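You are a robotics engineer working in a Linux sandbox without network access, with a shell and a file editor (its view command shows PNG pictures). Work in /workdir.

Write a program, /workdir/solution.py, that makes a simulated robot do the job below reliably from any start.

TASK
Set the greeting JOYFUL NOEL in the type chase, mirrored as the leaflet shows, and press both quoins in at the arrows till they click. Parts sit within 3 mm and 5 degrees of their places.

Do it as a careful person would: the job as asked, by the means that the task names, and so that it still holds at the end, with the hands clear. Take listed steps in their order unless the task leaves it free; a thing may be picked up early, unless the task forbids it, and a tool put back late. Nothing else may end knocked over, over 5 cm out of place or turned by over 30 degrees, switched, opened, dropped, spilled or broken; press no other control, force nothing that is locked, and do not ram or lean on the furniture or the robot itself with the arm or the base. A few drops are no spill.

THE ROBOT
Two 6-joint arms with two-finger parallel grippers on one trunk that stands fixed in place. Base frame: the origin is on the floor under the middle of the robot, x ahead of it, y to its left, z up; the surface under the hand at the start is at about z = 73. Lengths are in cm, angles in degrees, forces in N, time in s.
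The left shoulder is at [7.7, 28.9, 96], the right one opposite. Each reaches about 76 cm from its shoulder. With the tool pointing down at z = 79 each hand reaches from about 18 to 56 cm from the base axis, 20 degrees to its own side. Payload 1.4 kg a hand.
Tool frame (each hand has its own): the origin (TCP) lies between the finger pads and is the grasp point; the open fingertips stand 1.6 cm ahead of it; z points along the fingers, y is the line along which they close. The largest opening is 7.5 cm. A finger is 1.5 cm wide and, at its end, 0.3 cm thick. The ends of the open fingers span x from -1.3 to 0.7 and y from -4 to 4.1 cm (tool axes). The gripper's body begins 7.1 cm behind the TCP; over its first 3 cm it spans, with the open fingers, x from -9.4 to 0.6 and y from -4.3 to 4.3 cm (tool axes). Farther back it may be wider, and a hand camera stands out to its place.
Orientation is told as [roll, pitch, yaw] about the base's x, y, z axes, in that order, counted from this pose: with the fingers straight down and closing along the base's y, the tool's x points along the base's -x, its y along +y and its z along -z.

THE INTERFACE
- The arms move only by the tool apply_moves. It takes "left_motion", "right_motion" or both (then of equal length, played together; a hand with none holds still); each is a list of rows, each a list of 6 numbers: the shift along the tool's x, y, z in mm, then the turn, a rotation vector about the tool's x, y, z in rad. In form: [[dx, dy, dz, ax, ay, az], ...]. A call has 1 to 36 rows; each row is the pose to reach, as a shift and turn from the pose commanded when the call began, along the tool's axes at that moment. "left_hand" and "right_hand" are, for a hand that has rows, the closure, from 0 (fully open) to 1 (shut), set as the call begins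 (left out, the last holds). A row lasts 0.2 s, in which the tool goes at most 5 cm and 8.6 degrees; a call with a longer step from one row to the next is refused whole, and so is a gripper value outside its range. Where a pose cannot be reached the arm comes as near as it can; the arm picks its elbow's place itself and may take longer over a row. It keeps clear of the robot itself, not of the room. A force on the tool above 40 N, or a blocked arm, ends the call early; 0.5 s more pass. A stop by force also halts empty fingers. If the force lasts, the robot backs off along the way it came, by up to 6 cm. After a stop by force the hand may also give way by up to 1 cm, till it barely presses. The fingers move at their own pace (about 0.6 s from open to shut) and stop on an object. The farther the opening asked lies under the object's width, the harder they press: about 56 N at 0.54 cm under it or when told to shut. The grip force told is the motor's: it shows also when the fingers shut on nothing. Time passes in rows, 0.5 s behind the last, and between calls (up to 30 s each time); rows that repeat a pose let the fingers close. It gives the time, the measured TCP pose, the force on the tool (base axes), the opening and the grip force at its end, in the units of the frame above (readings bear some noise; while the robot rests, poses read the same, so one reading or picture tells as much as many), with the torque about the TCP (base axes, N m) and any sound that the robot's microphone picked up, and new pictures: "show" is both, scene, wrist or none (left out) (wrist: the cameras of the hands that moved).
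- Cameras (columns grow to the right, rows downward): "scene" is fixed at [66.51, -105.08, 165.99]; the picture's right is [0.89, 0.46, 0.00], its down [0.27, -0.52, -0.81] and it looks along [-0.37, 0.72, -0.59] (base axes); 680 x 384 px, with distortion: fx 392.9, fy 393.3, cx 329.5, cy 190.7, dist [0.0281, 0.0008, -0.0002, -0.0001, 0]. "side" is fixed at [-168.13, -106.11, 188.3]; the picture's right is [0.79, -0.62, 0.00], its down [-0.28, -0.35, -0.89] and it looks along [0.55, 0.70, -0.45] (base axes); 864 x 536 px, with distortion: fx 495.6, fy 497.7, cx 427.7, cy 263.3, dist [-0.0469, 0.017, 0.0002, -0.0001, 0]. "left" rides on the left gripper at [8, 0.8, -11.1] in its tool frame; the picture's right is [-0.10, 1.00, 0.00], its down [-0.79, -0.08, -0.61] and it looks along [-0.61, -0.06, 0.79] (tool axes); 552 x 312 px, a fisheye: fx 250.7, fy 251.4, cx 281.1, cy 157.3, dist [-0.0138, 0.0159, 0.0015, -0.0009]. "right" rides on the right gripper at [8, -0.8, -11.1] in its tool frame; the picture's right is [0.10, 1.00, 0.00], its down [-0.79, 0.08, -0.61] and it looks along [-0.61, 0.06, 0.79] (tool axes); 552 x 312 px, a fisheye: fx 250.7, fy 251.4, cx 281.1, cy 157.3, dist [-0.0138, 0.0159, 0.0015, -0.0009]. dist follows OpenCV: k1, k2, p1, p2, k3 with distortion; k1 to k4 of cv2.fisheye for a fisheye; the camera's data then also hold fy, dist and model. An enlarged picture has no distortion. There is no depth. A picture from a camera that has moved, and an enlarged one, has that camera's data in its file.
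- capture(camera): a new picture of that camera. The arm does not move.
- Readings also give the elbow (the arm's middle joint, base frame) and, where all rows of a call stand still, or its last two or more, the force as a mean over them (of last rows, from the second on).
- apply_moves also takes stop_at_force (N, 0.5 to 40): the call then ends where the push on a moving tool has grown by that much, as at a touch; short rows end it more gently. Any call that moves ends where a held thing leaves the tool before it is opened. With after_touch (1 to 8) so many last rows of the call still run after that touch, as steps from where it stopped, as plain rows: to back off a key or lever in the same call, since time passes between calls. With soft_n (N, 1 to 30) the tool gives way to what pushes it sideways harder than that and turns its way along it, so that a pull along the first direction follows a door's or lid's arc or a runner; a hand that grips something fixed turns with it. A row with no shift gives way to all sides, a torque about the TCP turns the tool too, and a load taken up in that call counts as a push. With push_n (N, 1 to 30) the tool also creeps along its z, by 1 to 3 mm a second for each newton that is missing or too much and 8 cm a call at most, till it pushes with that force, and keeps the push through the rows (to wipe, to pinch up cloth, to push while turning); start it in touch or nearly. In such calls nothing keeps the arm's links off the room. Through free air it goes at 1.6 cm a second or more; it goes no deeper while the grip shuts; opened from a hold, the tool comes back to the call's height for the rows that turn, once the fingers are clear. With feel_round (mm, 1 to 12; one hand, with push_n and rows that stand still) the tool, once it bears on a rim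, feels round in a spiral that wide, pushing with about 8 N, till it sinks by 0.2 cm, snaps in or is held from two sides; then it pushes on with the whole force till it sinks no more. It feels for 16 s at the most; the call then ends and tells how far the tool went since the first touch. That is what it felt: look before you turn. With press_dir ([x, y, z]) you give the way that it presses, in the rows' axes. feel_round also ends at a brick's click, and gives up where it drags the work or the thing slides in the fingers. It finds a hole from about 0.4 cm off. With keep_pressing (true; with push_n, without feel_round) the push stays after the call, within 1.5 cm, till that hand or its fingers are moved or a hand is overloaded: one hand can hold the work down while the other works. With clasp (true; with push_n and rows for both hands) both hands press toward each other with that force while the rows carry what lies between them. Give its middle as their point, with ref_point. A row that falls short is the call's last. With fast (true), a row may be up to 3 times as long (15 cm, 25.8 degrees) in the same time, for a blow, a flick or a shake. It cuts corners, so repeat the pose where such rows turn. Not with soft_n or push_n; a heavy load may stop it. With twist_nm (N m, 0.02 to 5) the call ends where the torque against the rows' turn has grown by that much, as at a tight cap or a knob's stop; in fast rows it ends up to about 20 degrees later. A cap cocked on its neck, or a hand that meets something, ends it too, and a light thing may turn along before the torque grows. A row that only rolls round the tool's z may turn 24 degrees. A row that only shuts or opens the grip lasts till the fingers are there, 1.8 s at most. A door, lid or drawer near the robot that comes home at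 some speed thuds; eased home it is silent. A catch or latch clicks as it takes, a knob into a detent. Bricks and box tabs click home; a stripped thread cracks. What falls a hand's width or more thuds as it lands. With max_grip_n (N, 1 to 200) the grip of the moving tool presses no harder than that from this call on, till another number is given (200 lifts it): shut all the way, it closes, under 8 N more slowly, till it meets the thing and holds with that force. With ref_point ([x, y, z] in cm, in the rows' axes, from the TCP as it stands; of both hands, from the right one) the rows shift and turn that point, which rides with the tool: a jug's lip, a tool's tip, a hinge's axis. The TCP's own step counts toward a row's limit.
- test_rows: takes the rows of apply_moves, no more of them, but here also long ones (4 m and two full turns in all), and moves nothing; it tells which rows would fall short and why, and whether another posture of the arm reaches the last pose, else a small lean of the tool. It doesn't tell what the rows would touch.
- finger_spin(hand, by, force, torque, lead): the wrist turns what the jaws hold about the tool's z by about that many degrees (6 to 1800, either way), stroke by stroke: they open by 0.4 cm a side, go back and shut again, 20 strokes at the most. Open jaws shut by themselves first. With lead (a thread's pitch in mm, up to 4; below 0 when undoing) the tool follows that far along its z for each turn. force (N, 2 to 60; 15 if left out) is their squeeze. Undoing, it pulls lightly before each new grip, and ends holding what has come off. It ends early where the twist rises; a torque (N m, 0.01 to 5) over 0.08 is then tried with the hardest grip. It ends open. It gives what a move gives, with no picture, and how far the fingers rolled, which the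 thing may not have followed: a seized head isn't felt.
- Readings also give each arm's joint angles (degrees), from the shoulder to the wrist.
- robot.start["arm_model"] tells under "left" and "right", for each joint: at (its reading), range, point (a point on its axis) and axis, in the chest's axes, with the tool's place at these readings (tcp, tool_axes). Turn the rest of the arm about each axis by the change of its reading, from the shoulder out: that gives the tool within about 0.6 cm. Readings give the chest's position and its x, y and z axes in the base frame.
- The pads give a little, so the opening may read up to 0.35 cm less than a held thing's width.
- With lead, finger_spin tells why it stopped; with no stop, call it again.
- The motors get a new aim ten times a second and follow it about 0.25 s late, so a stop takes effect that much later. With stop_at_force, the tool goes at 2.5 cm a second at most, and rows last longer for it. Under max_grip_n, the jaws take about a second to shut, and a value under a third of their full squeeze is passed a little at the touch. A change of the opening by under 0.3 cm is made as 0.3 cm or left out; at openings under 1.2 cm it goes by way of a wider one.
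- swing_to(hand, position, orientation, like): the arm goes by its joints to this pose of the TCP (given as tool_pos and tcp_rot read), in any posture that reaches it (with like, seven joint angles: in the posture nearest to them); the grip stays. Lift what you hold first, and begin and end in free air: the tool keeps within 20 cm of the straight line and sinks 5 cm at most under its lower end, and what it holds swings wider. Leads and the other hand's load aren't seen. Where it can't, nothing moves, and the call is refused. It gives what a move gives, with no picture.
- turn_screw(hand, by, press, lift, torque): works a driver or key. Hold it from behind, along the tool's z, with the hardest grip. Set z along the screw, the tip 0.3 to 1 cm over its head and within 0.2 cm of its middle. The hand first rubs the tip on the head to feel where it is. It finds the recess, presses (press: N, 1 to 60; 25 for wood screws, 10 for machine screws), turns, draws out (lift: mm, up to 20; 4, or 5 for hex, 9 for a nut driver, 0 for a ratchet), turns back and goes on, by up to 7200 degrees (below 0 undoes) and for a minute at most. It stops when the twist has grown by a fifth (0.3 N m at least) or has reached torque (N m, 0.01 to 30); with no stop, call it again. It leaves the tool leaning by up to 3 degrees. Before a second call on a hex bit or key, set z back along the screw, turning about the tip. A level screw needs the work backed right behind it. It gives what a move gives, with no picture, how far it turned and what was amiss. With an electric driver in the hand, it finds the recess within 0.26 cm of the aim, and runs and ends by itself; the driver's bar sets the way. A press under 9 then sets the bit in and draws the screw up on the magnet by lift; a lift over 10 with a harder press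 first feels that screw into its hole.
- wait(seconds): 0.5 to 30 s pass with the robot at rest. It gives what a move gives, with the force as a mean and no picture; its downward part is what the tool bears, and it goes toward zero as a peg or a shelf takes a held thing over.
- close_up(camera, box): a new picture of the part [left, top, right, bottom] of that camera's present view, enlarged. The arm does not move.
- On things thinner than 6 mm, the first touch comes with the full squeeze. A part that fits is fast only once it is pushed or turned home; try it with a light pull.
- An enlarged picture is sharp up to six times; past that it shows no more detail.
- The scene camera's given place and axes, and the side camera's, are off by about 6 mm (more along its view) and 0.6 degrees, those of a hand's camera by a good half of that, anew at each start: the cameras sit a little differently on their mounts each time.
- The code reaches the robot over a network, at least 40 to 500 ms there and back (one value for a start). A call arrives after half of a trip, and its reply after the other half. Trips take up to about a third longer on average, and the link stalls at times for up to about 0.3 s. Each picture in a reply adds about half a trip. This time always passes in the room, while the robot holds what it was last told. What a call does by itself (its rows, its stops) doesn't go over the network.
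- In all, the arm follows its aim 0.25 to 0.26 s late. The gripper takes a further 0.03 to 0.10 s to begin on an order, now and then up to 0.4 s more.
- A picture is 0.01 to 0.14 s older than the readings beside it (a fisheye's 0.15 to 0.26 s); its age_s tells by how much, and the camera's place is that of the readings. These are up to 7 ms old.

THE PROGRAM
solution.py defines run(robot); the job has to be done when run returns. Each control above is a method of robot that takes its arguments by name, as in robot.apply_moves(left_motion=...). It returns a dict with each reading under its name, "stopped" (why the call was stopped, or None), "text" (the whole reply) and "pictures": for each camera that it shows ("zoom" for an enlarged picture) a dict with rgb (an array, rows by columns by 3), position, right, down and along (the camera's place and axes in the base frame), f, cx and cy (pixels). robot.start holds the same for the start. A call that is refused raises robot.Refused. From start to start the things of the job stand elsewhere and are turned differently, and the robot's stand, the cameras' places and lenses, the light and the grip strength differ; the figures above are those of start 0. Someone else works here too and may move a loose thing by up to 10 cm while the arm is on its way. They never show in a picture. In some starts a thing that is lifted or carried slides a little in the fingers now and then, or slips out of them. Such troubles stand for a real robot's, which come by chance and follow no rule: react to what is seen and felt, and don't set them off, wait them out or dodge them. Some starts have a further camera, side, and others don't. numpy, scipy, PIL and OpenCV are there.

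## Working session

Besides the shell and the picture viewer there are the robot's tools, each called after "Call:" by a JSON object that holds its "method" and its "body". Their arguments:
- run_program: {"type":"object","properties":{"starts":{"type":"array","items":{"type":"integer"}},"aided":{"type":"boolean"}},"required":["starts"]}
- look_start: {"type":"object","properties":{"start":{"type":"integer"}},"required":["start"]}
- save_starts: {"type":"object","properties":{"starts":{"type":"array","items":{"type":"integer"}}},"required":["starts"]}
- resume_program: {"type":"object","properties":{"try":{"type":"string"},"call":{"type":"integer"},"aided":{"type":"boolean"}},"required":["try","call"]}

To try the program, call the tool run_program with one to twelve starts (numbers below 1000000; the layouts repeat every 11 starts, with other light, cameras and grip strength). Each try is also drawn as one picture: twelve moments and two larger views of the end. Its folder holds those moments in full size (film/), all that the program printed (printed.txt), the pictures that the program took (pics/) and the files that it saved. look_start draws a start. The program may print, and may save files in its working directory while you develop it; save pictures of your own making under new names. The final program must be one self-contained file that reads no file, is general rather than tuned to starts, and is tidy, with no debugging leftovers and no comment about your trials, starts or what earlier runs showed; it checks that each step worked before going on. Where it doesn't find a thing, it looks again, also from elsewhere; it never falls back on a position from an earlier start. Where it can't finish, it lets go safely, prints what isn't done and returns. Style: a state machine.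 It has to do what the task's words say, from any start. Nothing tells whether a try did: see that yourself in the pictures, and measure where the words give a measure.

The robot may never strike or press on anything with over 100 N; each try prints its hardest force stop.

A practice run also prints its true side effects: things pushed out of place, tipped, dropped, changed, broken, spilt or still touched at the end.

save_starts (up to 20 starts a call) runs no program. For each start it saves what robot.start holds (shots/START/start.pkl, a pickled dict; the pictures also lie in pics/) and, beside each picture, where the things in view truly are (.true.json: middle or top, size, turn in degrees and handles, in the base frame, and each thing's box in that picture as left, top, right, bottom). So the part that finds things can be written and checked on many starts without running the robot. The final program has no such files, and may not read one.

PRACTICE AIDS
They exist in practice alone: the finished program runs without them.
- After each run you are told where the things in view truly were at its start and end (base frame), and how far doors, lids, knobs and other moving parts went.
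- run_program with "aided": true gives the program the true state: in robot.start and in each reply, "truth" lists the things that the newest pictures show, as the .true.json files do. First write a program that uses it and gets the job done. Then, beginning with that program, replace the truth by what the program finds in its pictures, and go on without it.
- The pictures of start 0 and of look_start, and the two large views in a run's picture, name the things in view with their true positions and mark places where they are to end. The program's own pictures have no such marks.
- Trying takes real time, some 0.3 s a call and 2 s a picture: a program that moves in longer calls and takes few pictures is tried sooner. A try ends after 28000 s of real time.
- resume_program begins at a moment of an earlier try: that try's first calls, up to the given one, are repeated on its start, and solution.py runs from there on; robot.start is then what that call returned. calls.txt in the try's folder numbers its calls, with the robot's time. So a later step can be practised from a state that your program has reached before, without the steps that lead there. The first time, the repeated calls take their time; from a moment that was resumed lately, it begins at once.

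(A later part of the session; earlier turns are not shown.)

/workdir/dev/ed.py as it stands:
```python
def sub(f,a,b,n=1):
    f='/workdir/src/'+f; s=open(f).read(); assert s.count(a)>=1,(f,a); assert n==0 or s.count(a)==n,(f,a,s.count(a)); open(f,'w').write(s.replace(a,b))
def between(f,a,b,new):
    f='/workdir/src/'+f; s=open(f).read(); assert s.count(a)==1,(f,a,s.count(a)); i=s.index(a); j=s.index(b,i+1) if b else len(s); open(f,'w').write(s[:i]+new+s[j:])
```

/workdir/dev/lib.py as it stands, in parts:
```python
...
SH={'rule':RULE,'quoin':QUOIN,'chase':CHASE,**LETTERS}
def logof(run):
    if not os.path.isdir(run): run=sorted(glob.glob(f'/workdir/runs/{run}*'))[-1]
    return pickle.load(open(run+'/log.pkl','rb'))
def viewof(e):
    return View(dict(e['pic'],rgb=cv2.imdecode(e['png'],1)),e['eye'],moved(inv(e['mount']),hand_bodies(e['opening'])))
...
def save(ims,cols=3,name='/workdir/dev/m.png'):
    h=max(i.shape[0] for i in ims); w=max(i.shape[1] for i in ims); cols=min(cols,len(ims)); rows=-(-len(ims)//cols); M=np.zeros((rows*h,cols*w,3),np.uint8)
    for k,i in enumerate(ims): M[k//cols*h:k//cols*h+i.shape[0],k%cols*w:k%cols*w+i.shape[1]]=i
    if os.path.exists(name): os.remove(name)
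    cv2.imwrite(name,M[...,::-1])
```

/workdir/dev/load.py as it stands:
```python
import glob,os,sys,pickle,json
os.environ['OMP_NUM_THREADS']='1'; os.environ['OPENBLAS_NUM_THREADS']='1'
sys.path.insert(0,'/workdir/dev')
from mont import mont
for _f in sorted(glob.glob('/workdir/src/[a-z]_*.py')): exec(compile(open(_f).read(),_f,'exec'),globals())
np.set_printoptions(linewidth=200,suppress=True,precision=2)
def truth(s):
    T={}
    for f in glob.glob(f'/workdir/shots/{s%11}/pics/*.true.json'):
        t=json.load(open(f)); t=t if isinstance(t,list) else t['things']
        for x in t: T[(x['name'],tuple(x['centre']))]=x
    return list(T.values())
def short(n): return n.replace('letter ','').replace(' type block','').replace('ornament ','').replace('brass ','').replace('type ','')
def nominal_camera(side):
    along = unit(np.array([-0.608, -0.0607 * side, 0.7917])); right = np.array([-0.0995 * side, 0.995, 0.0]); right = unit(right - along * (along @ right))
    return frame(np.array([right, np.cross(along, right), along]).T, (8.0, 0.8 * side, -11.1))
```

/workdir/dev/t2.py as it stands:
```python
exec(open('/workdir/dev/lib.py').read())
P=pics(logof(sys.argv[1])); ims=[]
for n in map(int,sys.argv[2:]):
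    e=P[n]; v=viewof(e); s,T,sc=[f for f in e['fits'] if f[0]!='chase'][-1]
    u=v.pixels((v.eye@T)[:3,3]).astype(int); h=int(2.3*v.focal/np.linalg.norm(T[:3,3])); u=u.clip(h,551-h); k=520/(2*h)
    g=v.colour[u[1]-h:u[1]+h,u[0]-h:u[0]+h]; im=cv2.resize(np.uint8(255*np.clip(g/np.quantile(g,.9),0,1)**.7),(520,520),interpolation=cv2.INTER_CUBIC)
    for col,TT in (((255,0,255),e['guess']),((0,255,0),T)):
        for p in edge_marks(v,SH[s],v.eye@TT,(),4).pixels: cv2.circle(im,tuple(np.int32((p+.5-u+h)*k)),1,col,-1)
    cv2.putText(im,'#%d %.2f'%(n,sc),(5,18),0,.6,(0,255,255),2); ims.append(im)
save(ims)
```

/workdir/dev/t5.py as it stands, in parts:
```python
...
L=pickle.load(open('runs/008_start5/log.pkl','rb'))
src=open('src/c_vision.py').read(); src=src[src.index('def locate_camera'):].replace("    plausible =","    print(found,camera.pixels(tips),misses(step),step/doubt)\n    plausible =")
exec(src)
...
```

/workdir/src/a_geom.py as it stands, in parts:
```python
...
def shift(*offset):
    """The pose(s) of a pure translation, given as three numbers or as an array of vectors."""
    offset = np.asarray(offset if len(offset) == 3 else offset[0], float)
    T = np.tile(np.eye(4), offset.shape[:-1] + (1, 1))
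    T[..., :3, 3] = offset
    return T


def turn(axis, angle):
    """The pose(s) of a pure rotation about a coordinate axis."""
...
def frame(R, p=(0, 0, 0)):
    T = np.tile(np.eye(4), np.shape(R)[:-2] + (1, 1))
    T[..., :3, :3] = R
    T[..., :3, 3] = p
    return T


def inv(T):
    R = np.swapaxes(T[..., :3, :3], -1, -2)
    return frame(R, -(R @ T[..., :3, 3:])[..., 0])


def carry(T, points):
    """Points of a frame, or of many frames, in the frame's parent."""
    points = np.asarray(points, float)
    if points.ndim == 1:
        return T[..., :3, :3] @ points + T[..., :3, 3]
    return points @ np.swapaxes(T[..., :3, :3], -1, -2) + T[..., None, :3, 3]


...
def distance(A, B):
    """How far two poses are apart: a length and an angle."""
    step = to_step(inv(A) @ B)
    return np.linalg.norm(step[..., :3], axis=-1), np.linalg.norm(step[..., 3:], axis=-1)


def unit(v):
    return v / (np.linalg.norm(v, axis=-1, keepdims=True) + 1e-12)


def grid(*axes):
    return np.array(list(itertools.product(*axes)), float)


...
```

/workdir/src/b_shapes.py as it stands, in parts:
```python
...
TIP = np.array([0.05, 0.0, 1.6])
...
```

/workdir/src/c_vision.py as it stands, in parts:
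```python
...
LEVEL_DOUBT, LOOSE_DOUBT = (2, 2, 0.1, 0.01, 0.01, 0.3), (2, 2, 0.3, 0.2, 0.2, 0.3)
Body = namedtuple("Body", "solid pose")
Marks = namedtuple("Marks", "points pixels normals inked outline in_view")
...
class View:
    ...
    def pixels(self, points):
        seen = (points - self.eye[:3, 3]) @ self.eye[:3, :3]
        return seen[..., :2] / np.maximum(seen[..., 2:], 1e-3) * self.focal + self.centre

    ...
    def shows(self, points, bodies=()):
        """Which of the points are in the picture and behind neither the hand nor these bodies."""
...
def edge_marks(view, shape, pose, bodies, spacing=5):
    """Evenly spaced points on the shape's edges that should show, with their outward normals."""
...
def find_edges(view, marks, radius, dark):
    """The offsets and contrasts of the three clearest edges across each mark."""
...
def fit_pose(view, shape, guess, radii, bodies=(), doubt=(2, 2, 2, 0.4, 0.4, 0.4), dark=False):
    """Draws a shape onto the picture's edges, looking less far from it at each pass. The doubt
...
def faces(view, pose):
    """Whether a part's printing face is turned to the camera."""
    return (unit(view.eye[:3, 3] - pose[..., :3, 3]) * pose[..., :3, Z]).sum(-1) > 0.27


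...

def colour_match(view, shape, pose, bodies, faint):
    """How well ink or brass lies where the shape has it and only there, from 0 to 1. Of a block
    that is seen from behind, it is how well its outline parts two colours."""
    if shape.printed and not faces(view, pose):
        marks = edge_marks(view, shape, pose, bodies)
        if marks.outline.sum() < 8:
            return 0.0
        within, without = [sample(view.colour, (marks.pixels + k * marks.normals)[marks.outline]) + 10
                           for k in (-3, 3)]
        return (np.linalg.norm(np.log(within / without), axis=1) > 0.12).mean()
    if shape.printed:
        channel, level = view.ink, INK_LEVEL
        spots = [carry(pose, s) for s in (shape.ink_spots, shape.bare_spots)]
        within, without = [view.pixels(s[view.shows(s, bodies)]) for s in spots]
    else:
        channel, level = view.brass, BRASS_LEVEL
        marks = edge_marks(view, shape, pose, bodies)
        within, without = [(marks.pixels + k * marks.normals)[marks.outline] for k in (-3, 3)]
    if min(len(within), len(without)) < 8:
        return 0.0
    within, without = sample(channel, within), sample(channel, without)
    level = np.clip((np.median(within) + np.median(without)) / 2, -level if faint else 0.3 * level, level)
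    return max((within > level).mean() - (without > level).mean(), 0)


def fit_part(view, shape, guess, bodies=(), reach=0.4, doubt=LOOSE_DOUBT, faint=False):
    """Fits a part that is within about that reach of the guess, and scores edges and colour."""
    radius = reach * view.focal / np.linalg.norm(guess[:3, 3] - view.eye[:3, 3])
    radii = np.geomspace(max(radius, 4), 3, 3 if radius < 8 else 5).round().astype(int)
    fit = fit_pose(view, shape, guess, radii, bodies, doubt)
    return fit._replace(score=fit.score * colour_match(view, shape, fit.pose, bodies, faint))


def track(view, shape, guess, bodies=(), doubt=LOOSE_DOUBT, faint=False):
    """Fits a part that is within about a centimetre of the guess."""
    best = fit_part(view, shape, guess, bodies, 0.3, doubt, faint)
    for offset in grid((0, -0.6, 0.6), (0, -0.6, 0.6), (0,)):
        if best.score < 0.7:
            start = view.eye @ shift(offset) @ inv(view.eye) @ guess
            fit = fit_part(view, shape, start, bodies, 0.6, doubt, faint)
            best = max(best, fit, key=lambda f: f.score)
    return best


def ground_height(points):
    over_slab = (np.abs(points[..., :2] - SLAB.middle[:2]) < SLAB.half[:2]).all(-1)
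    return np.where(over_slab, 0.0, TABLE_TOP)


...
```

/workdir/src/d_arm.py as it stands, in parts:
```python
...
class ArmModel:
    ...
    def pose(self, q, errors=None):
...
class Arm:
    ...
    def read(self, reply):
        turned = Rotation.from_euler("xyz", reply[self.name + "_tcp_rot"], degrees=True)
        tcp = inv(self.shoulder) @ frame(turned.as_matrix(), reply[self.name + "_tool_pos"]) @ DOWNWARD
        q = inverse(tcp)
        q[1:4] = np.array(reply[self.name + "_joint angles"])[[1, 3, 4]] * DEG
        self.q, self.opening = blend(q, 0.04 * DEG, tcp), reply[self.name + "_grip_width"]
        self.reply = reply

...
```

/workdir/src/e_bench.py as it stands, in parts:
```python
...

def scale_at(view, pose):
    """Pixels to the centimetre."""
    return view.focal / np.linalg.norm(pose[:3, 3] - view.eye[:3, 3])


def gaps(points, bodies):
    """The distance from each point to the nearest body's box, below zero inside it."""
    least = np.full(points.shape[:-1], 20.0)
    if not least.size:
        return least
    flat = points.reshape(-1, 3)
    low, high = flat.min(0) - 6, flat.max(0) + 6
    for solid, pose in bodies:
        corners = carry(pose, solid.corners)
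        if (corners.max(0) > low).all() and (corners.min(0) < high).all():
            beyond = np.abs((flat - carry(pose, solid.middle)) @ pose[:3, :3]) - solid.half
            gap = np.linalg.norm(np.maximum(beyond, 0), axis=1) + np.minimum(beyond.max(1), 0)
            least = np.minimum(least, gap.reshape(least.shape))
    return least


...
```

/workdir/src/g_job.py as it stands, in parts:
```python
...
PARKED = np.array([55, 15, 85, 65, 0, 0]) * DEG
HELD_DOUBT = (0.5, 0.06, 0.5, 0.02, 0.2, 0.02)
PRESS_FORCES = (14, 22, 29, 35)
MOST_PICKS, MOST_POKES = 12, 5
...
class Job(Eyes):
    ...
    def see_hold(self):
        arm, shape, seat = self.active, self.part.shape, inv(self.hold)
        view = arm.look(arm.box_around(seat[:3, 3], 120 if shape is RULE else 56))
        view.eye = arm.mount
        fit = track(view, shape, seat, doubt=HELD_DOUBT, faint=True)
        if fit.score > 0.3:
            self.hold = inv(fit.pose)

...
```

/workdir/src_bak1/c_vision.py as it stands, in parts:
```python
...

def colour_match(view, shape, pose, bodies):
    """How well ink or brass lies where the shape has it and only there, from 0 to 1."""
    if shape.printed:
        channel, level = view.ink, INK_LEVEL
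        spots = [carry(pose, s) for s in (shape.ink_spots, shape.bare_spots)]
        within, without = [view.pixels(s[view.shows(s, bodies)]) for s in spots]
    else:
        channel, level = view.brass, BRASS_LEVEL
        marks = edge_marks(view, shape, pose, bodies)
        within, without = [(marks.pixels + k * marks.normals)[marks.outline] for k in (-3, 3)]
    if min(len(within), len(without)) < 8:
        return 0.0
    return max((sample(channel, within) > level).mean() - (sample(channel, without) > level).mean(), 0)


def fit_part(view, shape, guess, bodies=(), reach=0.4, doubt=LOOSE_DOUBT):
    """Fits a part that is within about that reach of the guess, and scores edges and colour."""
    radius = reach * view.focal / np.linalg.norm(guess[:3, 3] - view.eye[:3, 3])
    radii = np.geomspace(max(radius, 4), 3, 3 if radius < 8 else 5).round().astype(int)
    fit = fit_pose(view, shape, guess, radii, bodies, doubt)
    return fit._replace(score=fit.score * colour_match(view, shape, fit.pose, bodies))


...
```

View /workdir/dev/m.png

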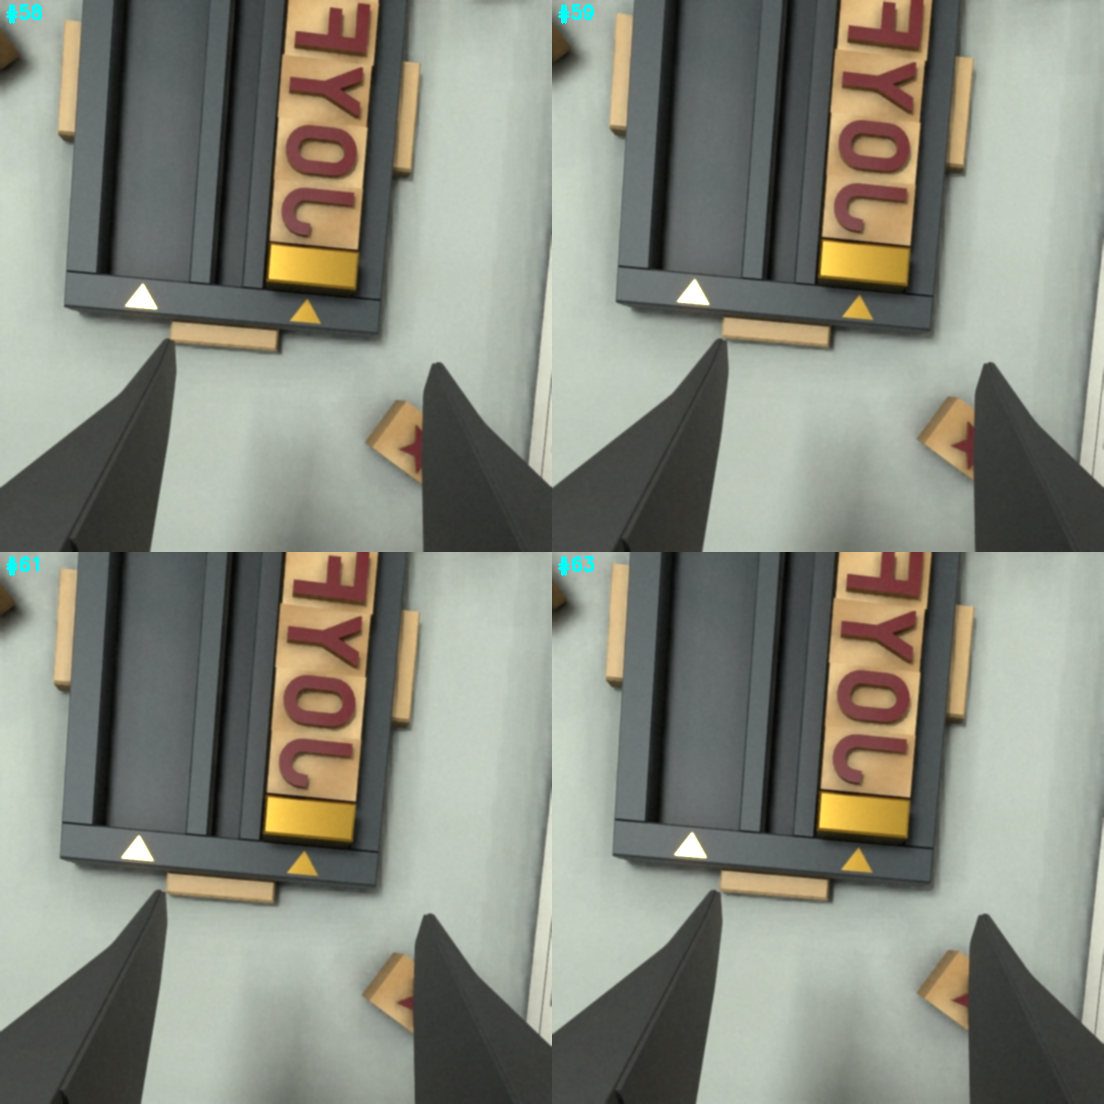

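```bash
cd /workdir && python - <<'EOF'
exec(open('/workdir/dev/lib.py').read())
for r in ('runs/023_start0','runs/023_start5'):
    D=logof(r)
    for e in D['log']:
        if e['kind']=='move' and 'heard' in e['text']: print(r,e['t'],e['state'],e['force'],carry(e['tcp'],TIP))
EOF
grep -h "track.*v0\.[0-9]* \|INTERR\|LOST\|RECOVER" runs/023_start5/trace.txt | cut -c1-150 | head -40
```

```text
runs/023_start0 474.3 press [0.4, 0.3, 21.4] [ 3.71 -8.13  2.55]
runs/023_start5 530.8 press [-1.4, -0.6, 20.0] [ 3.28 -7.44  2.62]
   track #29 L s0.26 v0.91 [ 0.17  0.1  -0.34 -0.01 -4.94  0.18]
   track #31 L s1.00 v0.99 [ 0.88  0.14  0.01  0.78 -0.37 -0.12]
   track #33 U s0.13 v0.90 [-0.58  0.06  1.53  0.37 -1.07  0.31]
   track #35 U s0.41 v0.80 [-0.42  0.08 -1.03  0.31 -1.05  0.26]
   track #37 U s0.98 v0.88 [-0.29  0.48  0.18  1.04 -0.51 -0.15]
   track #39 F s0.96 v0.84 [-2.18  0.25  0.66  0.01 -0.    0.15]
   track #41 F s0.48 v0.87 [-1.52  0.21  0.79 -0.55 -0.3   0.25]
   track #43 F s1.00 v0.87 [0.66 0.49 0.39 0.99 0.   0.15]
   track #45 Y s0.31 v0.75 [-2.15  0.14  2.68 -0.26 -0.08  0.29]
   track #47 Y s1.00 v0.88 [ 0.56  0.42  0.63  0.88 -1.07 -0.23]
   track #49 O s0.34 v0.80 [-0.16  0.06  0.45  0.17 -0.7   0.48]
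   track #53 J s0.23 v0.92 [ 0.66  0.23 -0.25 -0.67  0.53  0.33]
   track #55 J s0.98 v0.85 [ 0.72  0.45  0.81  0.75 -1.   -0.12]
   track #58 quoin s0.91 v0.79 [ 0.01  0.18 -0.49  0.33 -0.39  0.45]
   track #60 quoin s0.49 v0.84 [-0.38 -4.09 -0.98  1.27 -0.44  1.19]
   track #62 quoin s0.70 v0.96 [-1.71 -1.4   5.43  1.45 -0.28 -0.03]
   track #63 quoin s0.88 v0.86 [ 1.22  0.08 -4.54 -4.29  1.44 -0.14]
   track #64 quoin s0.74 v0.93 [ 0.79 -0.08 -1.38  2.78 -0.72  0.14]
   track #65 quoin s0.45 v0.95 [ 0.28  1.1   0.75 -3.44 -0.05 -0.07]
   track #66 quoin s0.46 v0.94 [-0.47  2.66  0.03  5.14  0.09  0.04]
   track #67 quoin s0.62 v0.89 [ 0.89 -2.02 -2.22 -0.75 -0.53  0.13]
```

```bash
cd /workdir && python dev/t2.py 023_start5 29 33 45 49 53 60
```

```text
(no output)
```

View /workdir/dev/m.png

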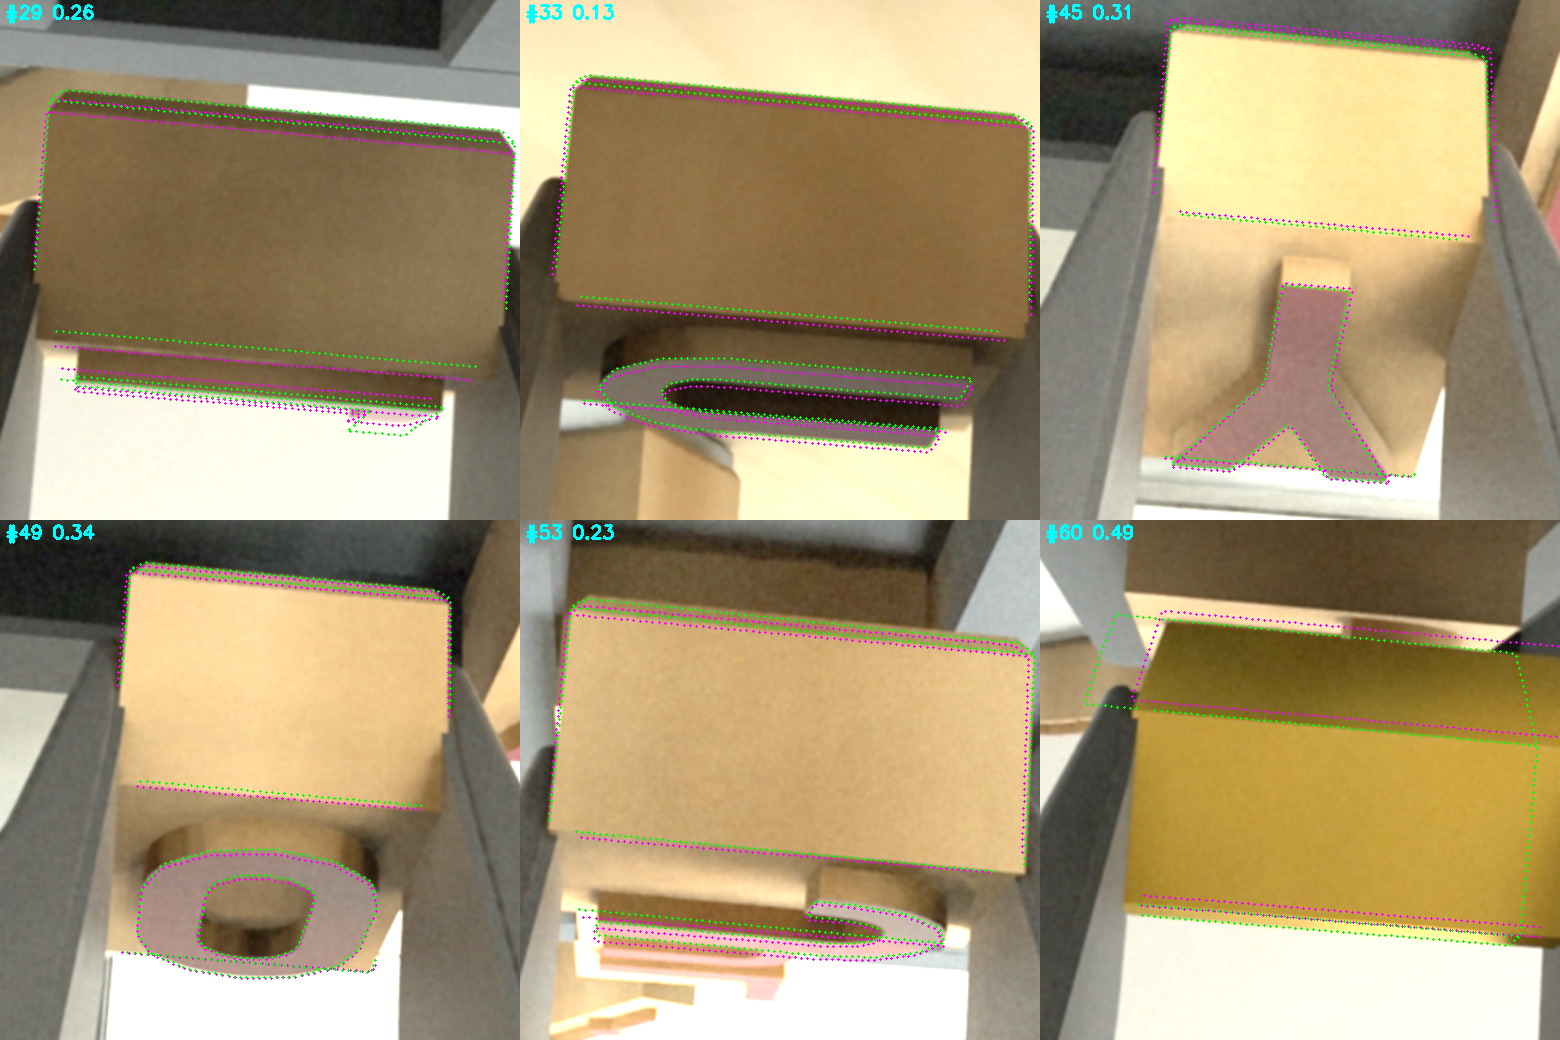

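```bash
cd /workdir && python - <<'EOF'
exec(open('dev/ed.py').read())
sub('c_vision.py','def colour_match(view, shape, pose, bodies, faint):','def colour_match(view, shape, pose, bodies):')
sub('c_vision.py','/ 2, -level if faint else 0.3 * level, level)','/ 2, 0.3 * level, level)')
sub('c_vision.py','reach=0.4, doubt=LOOSE_DOUBT, faint=False):','reach=0.4, doubt=LOOSE_DOUBT):')
sub('c_vision.py','colour_match(view, shape, fit.pose, bodies, faint))','colour_match(view, shape, fit.pose, bodies))')
sub('c_vision.py','bodies=(), doubt=LOOSE_DOUBT, faint=False):','bodies=(), doubt=LOOSE_DOUBT):')
sub('c_vision.py','bodies, 0.3, doubt, faint)','bodies, 0.3, doubt)')
sub('c_vision.py','bodies, 0.6, doubt, faint)','bodies, 0.6, doubt)')
sub('c_vision.py','def ground_height(points):','''def edge_support(view, shape, pose):
    """The share of a shape's edges that the picture shows where the pose has them."""
    marks = edge_marks(view, shape, pose, ())
    if len(marks.points) < 12:
        return 0.0
    tolerance = max(1, 0.035 * scale_at(view, pose))
    offsets, contrast = find_edges(view, marks, int(3 * tolerance), False)
    support = (np.minimum(contrast / 0.025, 1) / (1 + (offsets / tolerance) ** 4)).max(1)
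    return np.average(support, weights=np.where(marks.inked, 0.4, 1))


def fit_held(view, shape, seat):
    """Fits the part between the fingers, where it may have slid or swung from its seat. The
    view's eye and the poses are in the TCP's frame."""
    fits = []
    for x, z, swing in grid((0, -0.5, 0.5), (0, -0.5, 0.5), np.array((0, -1, 1, -2, 2)) * 0.4 / shape.half[Y]):
        guess = shift(x, 0, z) @ turn(Y, swing) @ seat
        fit = fit_pose(view, shape, guess, search_radii(view, guess, 0.25), (), HELD_DOUBT)
        length, angle = distance(seat, fit.pose)
        fits.append(fit._replace(score=edge_support(view, shape, fit.pose) - 0.1 * min(length + 3 * angle, 1)))
        if fits[0].score > 0.8:
            break
    return max(fits, key=lambda fit: fit.score)


def ground_height(points):''')
between('c_vision.py','def fit_part(','def track(','''def scale_at(view, pose):
    """Pixels to the centimetre."""
    return view.focal / np.linalg.norm(pose[:3, 3] - view.eye[:3, 3])


def search_radii(view, pose, reach):
    radius = reach * scale_at(view, pose)
    return np.geomspace(max(radius, 4), 3, 3 if radius < 8 else 5).round().astype(int)


def fit_part(view, shape, guess, bodies=(), reach=0.4, doubt=LOOSE_DOUBT):
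    """Fits a part that is within about that reach of the guess, and scores edges and colour."""
    fit = fit_pose(view, shape, guess, search_radii(view, guess, reach), bodies, doubt)
    return fit._replace(score=fit.score * colour_match(view, shape, fit.pose, bodies))


''')
between('e_bench.py','def scale_at(','def gaps(','')
sub('c_vision.py','Body = namedtuple','HELD_DOUBT = (0.03, 0.01, 0.03, 0.003, 0.01, 0.003)\nBody = namedtuple')
sub('g_job.py','HELD_DOUBT = (0.5, 0.06, 0.5, 0.02, 0.2, 0.02)\n','')
sub('g_job.py','fit = track(view, shape, seat, doubt=HELD_DOUBT, faint=True)','fit = fit_held(view, shape, seat)')
EOF
cat > dev/h1.py <<'EOF'
exec(open('/workdir/dev/lib.py').read())
def held(run):
    D=logof(run); L=D['log']; out=[]
    for k,e in enumerate(L):
        if e['kind']=='pic' and 'guess' in e and L[k-1].get('state')=='carry':
            v=viewof(e); v.eye=e['mount']; out.append((e['n'],v,SH[[f for f in e['fits'] if f[0]!='chase'][-1][0]],e['mount']@e['guess']))
    return out
def st(A,B): return np.r_[B[:3,3]-A[:3,3],Rotation.from_matrix(B[:3,:3]@A[:3,:3].T).as_rotvec()]*[10,10,10,57.3,57.3,57.3]
if __name__=='__main__':
  rng=np.random.default_rng(0)
  for run in sys.argv[1:]:
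    for n,v,s,seat in held(run)[:9]:
        t=time.time(); f=fit_held(v,s,seat); t=time.time()-t; E=[]
        for k in range(3):
            g=shift(rng.uniform(-.6,.6),0,rng.uniform(-.6,.6))@turn(Y,rng.uniform(-.3,.3))@seat; f2=fit_held(v,s,g); E.append(st(f.pose,f2.pose)[[0,2,4]].round(1))
        print(run,n,s.name,'%.2f %.1fs'%(f.score,t),st(seat,f.pose).round(1),*E)
EOF
python dev/h1.py 023_start5 023_start0 020_start0
```

```text
023_start5 29 L 0.74 0.6s [ 7.4  0.2 -1.8  0.1 24.7 -0. ] [ -7.1   0.4 -27.4] [-4.2  4.5 -6.9] [-3.1  6.3  0.5]
023_start5 33 U 0.71 0.7s [ 0.  -0.1  0.6 -0.  -0.2 -0. ] [ -3.5   4.5 -15.6] [ 7.7 -8.5 19.8] [-0.   3.8 13.2]
023_start5 35 U 0.79 0.6s [ 2.   0.1  6.7  0.1 23.5  0.1] [  1.7 -10.8 -19.5] [ 2.8 -1.6  5.8] [ 2.6 -1.6  5.1]
023_start5 39 F 0.98 0.0s [-2.   0.2  0.4  0.  -0.1  0.1] [ 0.1 -0.2 -0.4] [-0.  0. -0.] [-0.1  0.1  0.3]
023_start5 41 F 0.82 0.0s [-0.8  0.  -0.  -0.1 -0.1  0.1] [ 0.1 -0.1  0.2] [-0.1  0.2  0.2] [ 0.2 -0.3  0. ]
023_start5 45 Y 0.82 0.0s [-0.7 -0.2  0.6  0.   0.4 -0.1] [-0.2  0.9  1.2] [-1.3  1.9 -0.6] [-2.7  3.5 -1. ]
023_start5 49 O 0.70 0.6s [ 6.9  0.2  1.3  0.  22.9  0.3] [ 1.5 -2.5  0.5] [ -8.6   0.8 -23.7] [ -8.5   0.8 -23.6]
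023_start5 53 J 0.78 0.6s [ 0.6  0.2 -0.2 -0.2  0.6  0.3] [ 1.5 -2.   0.6] [-1.1  9.8 18.5] [ 2.7  4.2 23.4]
023_start5 58 quoin 0.98 0.0s [ 0.1  0.2 -0.6 -0.1 -0.4  0.2] [-0.2  0.3 -0.1] [-0.1  0.1  0.1] [-0.3  0.5 -0.3]
023_start0 28 L 0.83 0.0s [ 0.9 -0.  -0.8 -0.1  0.  -0.3] [-0.2  0.2 -0.1] [ 8.4  6.5 31.3] [-0.4  0.6 -0.4]
023_start0 32 U 0.74 0.6s [ 6.7  0.   5.8  0.1 24.6 -0.1] [ -3.7  -7.  -19.8] [ -7.3  -4.7 -24.5] [ -6.6   0.9 -10.5]
023_start0 36 F 0.58 0.7s [10.9  0.3 -5.5  0.2 24.   0.3] [ -7.3   3.3 -19.1] [ -6.7   7.3 -10.9] [ -5.8   1.3 -18.1]
023_start0 40 Y 0.82 0.0s [0.2 0.1 0.4 0.1 0.1 0. ] [ 4.6  0.  16.6] [ 2.4 -0.   5.1] [10.6  1.2 26.1]
023_start0 44 O 0.72 0.7s [ 4.7  0.  -4.  -0.   1.   0.1] [-6.1  7.9 -1.6] [-5.7  7.4 -1. ] [-4.   5.3 -1.1]
023_start0 49 J 0.81 0.0s [ 0.1 -0.1 -0.8 -0.1 -0.4  0.3] [-0.5  0.6 -0.2] [-0.9  1.1  0.1] [-0.1  0.1  0.6]
023_start0 51 J 0.98 0.0s [-0.1 -0.  -0.3 -0.1  0.1  0. ] [ 0. -0.  0.] [ 0.2 -0.2 -0. ] [0.  0.  0.2]
023_start0 56 quoin 0.95 0.0s [ 0.4  0.1  0.1  0.3  0.3 -0.4] [-1.7  4.4  3.2] [-1.5  4.1  3.6] [-19.5  -9.  -27.3]
020_start0 28 L 0.74 0.4s [ 4.2 -0.   3.  -0.  23.5 -0. ] [-0.1 -2.6 -4.4] [-1.5 -3.1 -9.6] [-1.   0.8 -1.8]
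020_start0 35 U 0.70 0.4s [-0.3  0.  -0.2 -0.1 -0.   0. ] [ 9.4  6.4 33.3] [-1.2  1.6 -0.2] [0.8 3.2 7.6]
020_start0 38 F 0.49 0.4s [ 2.9 -0.1  4.9 -0.  11.1 -0.1] [  1.   -7.8 -22.8] [ 2.7 -5.8 -3. ] [ 6.1  1.  21.9]
020_start0 41 Y 0.60 0.4s [ 6.6  0.1 -4.1  0.1 24.8  0.1] [ -7.6   0.6 -24.9] [ -8.5   1.6 -24.8] [-2.8  5.5  1.1]
020_start0 44 O 0.68 0.4s [ 0.1  0.  -0.1  0.  -0.1 -0. ] [ 4.8 -4.1 13.3] [ 6.3 -5.4 16.8] [ 4.7 -5.8  9.3]
020_start0 47 J 0.81 0.4s [ 0.7 -0.1 -4.3 -0.   0.3  0. ] [-0.8  0.2 -6.8] [-0.3  1.   0.9] [0.  0.5 1.5]
020_start0 48 J 0.84 0.0s [ 0.   0.  -0.   0.   0.1 -0. ] [-1.7  2.8 -3.7] [ 0.1 -0.3 -1.2] [ 0.4 -0.6 -1.5]
020_start0 49 J 0.84 0.0s [-0.  -0.  -0.   0.  -0.1  0. ] [-0.2  0.5  0.7] [-0.  -0.1 -0.3] [ 0.7 -1.   0.5]
020_start0 50 J 0.82 0.0s [ 0.  -0.  -0.  -0.   0.1  0. ] [ 1.2 -1.  -0.1] [ 1.9  4.4 19.1] [-0.3  0.2 -0.9]
```

```bash
cd /workdir && python - <<'EOF'
exec(open('dev/ed.py').read())
between('c_vision.py','def edge_support(','def ground_height','''def held_evidence(view, shape, pose):
    """Centimetres of edge that the picture shows where the pose has them, less those that it
    lacks and those that it shows across the part's plain faces."""
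    marks, scale = edge_marks(view, shape, pose, ()), scale_at(view, pose)
    if len(marks.points) < 12:
        return -np.inf
    tolerance = max(1, 0.035 * scale)
    offsets, contrast = find_edges(view, marks._replace(inked=marks.inked & False), int(3 * tolerance), False)
    support = (np.minimum(contrast / 0.025, 1) / (1 + (offsets / tolerance) ** 4)).max(1)
    worth = np.where(marks.inked, 0.6 * (support - 0.4), np.where(marks.outline, support - 0.5, support - 0.3))
    plain, solid = np.zeros(view.grey.shape, np.uint8), shape.solids[0]
    eye = carry(inv(pose), view.eye[:3, 3])
    for normal, offset in zip(solid.normals, solid.offsets):
        if normal @ eye > offset and not (shape.printed and normal[Z] > 0.9):
            face = carry(pose, solid.corners[np.abs(solid.corners @ normal - offset) < 1e-3])
            corners = cv2.convexHull(np.int32(view.pixels(face).round()))
            cv2.fillConvexPoly(plain, corners, 1)
            cv2.polylines(plain, [corners], True, 0, int(5 * tolerance))
    stray = np.argwhere(view.edges * plain)[:, ::-1]
    rays = np.c_[(stray - view.centre) / view.focal, np.ones(len(stray))] * view.focal / scale
    return (5 * worth.sum() - view.shows(carry(view.eye, 1.1 * rays)).sum()) / scale


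def fit_held(view, shape, seat):
    """Fits the part between the fingers, where it may have slid or swung from its seat. The
    view's eye and the poses are in the TCP's frame."""
    def attempt(guess):
        fit = fit_pose(view, shape, guess, search_radii(view, guess, 0.25), (), HELD_DOUBT)
        length, angle = distance(seat, fit.pose)
        return fit._replace(score=held_evidence(view, shape, fit.pose) - 1.5 * min(length / 0.5 + angle / 0.2, 1.5))

    view.edges = cv2.Canny(np.uint8(np.clip(80 * np.log(view.colour + 20) - 220, 0, 255)), 12, 24, L2gradient=True) > 0
    steps = grid((0, -0.5, 0.5), (0, -0.5, 0.5), np.array((0, -1, 1, -2, 2)) * 0.4 / shape.half[Y])
    best = max((attempt(shift(x, 0, z) @ turn(Y, swing) @ seat) for x, z, swing in steps), key=lambda fit: fit.score)
    ray = unit(best.pose[:3, 3] - view.eye[:3, 3])
    return max((attempt(shift(k * ray) @ best.pose) for k in (0, -0.2, 0.2, -0.45, 0.45)), key=lambda fit: fit.score)


''')
sub('c_vision.py','HELD_DOUBT = (0.03, 0.01, 0.03, 0.003, 0.01, 0.003)','HELD_DOUBT = (0.1, 0.02, 0.1, 0.005, 0.05, 0.005)')
EOF
python dev/h1.py 023_start5 023_start0 020_start0
```

```text
023_start5 29 L 4.14 0.8s [ 1.8  0.1  3.2 -0.2 13.3  0.1] [ -2.   -3.6 -16.4] [ 1.4 -0.4  4.7] [-0.6 -2.5 -9.7]
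023_start5 33 U 8.20 0.9s [-0.4  0.1  1.2  0.4 -0.9  0.2] [-1.6 -0.2 -3.7] [-0.  0. -0.] [-0.  0. -0.]
023_start5 35 U 4.99 0.8s [-0.2  0.1 -1.3  0.3 -1.   0.3] [ -3.4  -0.6 -17. ] [-0.   0.1 -0. ] [-0.4  1.5  2.5]
023_start5 39 F 11.23 0.8s [-2.1  0.2  0.6  0.1 -0.   0.2] [-0.   0.1  0. ] [-0.   0.1  0. ] [-0.  0.  0.]
023_start5 41 F 9.32 0.8s [-1.3  0.2  0.6 -0.4 -0.2  0.3] [-0.1  0.2 -0. ] [-0.1  0.2 -0. ] [ 0. -0.  0.]
023_start5 45 Y 6.17 0.7s [-1.9  0.   2.4 -0.   0.   0.4] [ 2.8 -7.7 -5. ] [ 2.8 -7.7 -4.9] [ 2.8 -7.7 -4.9]
023_start5 49 O 5.43 0.8s [ 0.   0.   0.2  0.2 -0.6  0.5] [-0.  0. -0.] [-0.  0. -0.] [-0.  0. -0.]
023_start5 53 J 9.18 0.9s [ 0.8  0.2 -0.4 -0.5  0.5  0.4] [ 1.3 -1.7  0.4] [-0.8 11.4 23.5] [-0.  0.  0.]
023_start5 58 quoin -2.01 0.8s [ 8.3  0.2  8.9 -0.1 21.3  0.1] [ 0. -0. -0.] [ 1.  -1.2 36.7] [  8.7 -15.    2. ]
023_start0 28 L 8.15 0.8s [ 1.1 -0.  -1.1 -0.2  0.1 -0.5] [-0.1  0.1 -0. ] [-0.1  0.1 -0. ] [ 0.1 -0.1 -0. ]
023_start0 32 U 5.36 0.8s [ 0.   0.1  0.4  0.1 -0.3 -0.4] [ -2.9   2.2 -11.1] [-0.8  0.4 -0.1] [-0.  0. -0.]
023_start0 36 F 7.59 0.9s [ 3.2  0.2 -1.8 -0.6  5.3  1.1] [ 0.1 -0.1 -0. ] [ 0. -0. -0.] [ 0.1 -0.1  0. ]
023_start0 40 Y 5.45 0.8s [ 1.1  0.1 -0.4  0.1  0.3  0.2] [-1.1  1.  -0.2] [-1.1  1.  -0.2] [-0.8  0.9  0.1]
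023_start0 44 O 7.95 0.9s [-0.   0.2  2.2  0.  -0.4  0.2] [-0.4  0.5  0.1] [-0.4  0.6  0.1] [ -0.6  -4.5 -11.4]
023_start0 49 J 7.74 0.7s [ 0.3 -0.1 -1.1 -0.1 -0.1  0.5] [ 0.2 -0.2  0.2] [ 0.1 -0.2  0.2] [ 0.2 -0.3  0.3]
023_start0 51 J 9.88 0.9s [-0.1 -0.  -0.4 -0.   0.   0.1] [-0.  0.  0.] [ 0. -0. -0.] [-0.  0.  0.]
023_start0 56 quoin 13.04 0.9s [ 0.3  0.1  0.2  0.2  0.2 -0.5] [-0.  0. -0.] [ 0. -0. -0.] [-0.  0. -0.]
020_start0 28 L 7.04 0.5s [ 0.1  0.  -1.7 -0.2  1.7 -0.1] [0.6 0.5 2.4] [-0.2 -0.6 -1.4] [-0.6 -0.6 -2.3]
020_start0 35 U 7.58 0.6s [-1.   0.2  0.8 -0.3 -0.1 -0. ] [ 0.  -1.2 -1.2] [-0.2  0.2  0. ] [-0.2  0.2  0. ]
020_start0 38 F 7.63 0.6s [ 4.8  0.   0.4 -0.1  8.1 -0. ] [ -3.2  -0.9 -19.4] [-0.1  0.   0. ] [-0.1  0.   0. ]
020_start0 41 Y 4.51 0.5s [-1.7  0.1 -2.6 -0.1 -0.   0.1] [-0.5  0.6 -0.1] [-0.2  0.2 -0. ] [ 0.1 -0.2 -0. ]
020_start0 44 O 7.12 0.6s [ 0.1  0.1  0.   0.1 -0.1 -0.2] [ 1.  -1.3  0.4] [-1.4  1.8 -0.2] [-0.9  1.2 -0.1]
020_start0 47 J 7.14 0.5s [ 0.4 -0.1 -3.9 -0.1  0.1  0.2] [ 0.3 -0.5  0.3] [ 0.2 -0.3  0.2] [ 0.3 -0.4  0.3]
020_start0 48 J 8.40 0.6s [ 0.3  0.1 -0.5 -0.1  0.3 -0. ] [-0.1  0.2 -0.1] [ 0.1 -0.2  0.1] [ 0.5 -0.7  0.2]
020_start0 49 J 8.10 0.6s [ 0.2  0.  -0.3  0.1  0.1  0. ] [ 0.1 -0.2  0.1] [ 0.3 -0.5  0.2] [ 0.  -0.1  0. ]
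020_start0 50 J 7.17 0.6s [ 2.   0.1 -2.3  0.   0.9  0. ] [ 0.2 -0.3  0.2] [ 0.2 -0.2  0.1] [ 0.3 -0.4  0.2]
```

```bash
cd /workdir && cat > dev/h2.py <<'EOF'
exec(open('/workdir/dev/h1.py').read().split("if __name__")[0])
ims=[]
for a in sys.argv[1:]:
    run,ns=a.split(':')
    for n,v,s,seat in held(run):
        if str(n) in ns.split(','):
            f=fit_held(v,s,seat); g=v.colour; im=np.uint8(255*np.clip(g/np.quantile(g,.9),0,1)**.7); im[v.edges]=(0,0,255)
            for col,T in (((255,0,255),seat),((0,255,0),f.pose)):
                for p in edge_marks(v,s,T,(),4).pixels: cv2.circle(im,tuple(np.int32(p+.5)),1,col,-1)
            cv2.putText(im,'#%d %.1f seat %.1f'%(n,f.score,held_evidence(v,s,seat)),(5,18),0,.6,(0,255,255),2); ims.append(im)
save(ims)
EOF
python dev/h2.py 023_start5:29,45,58
```

```text
(no output)
```

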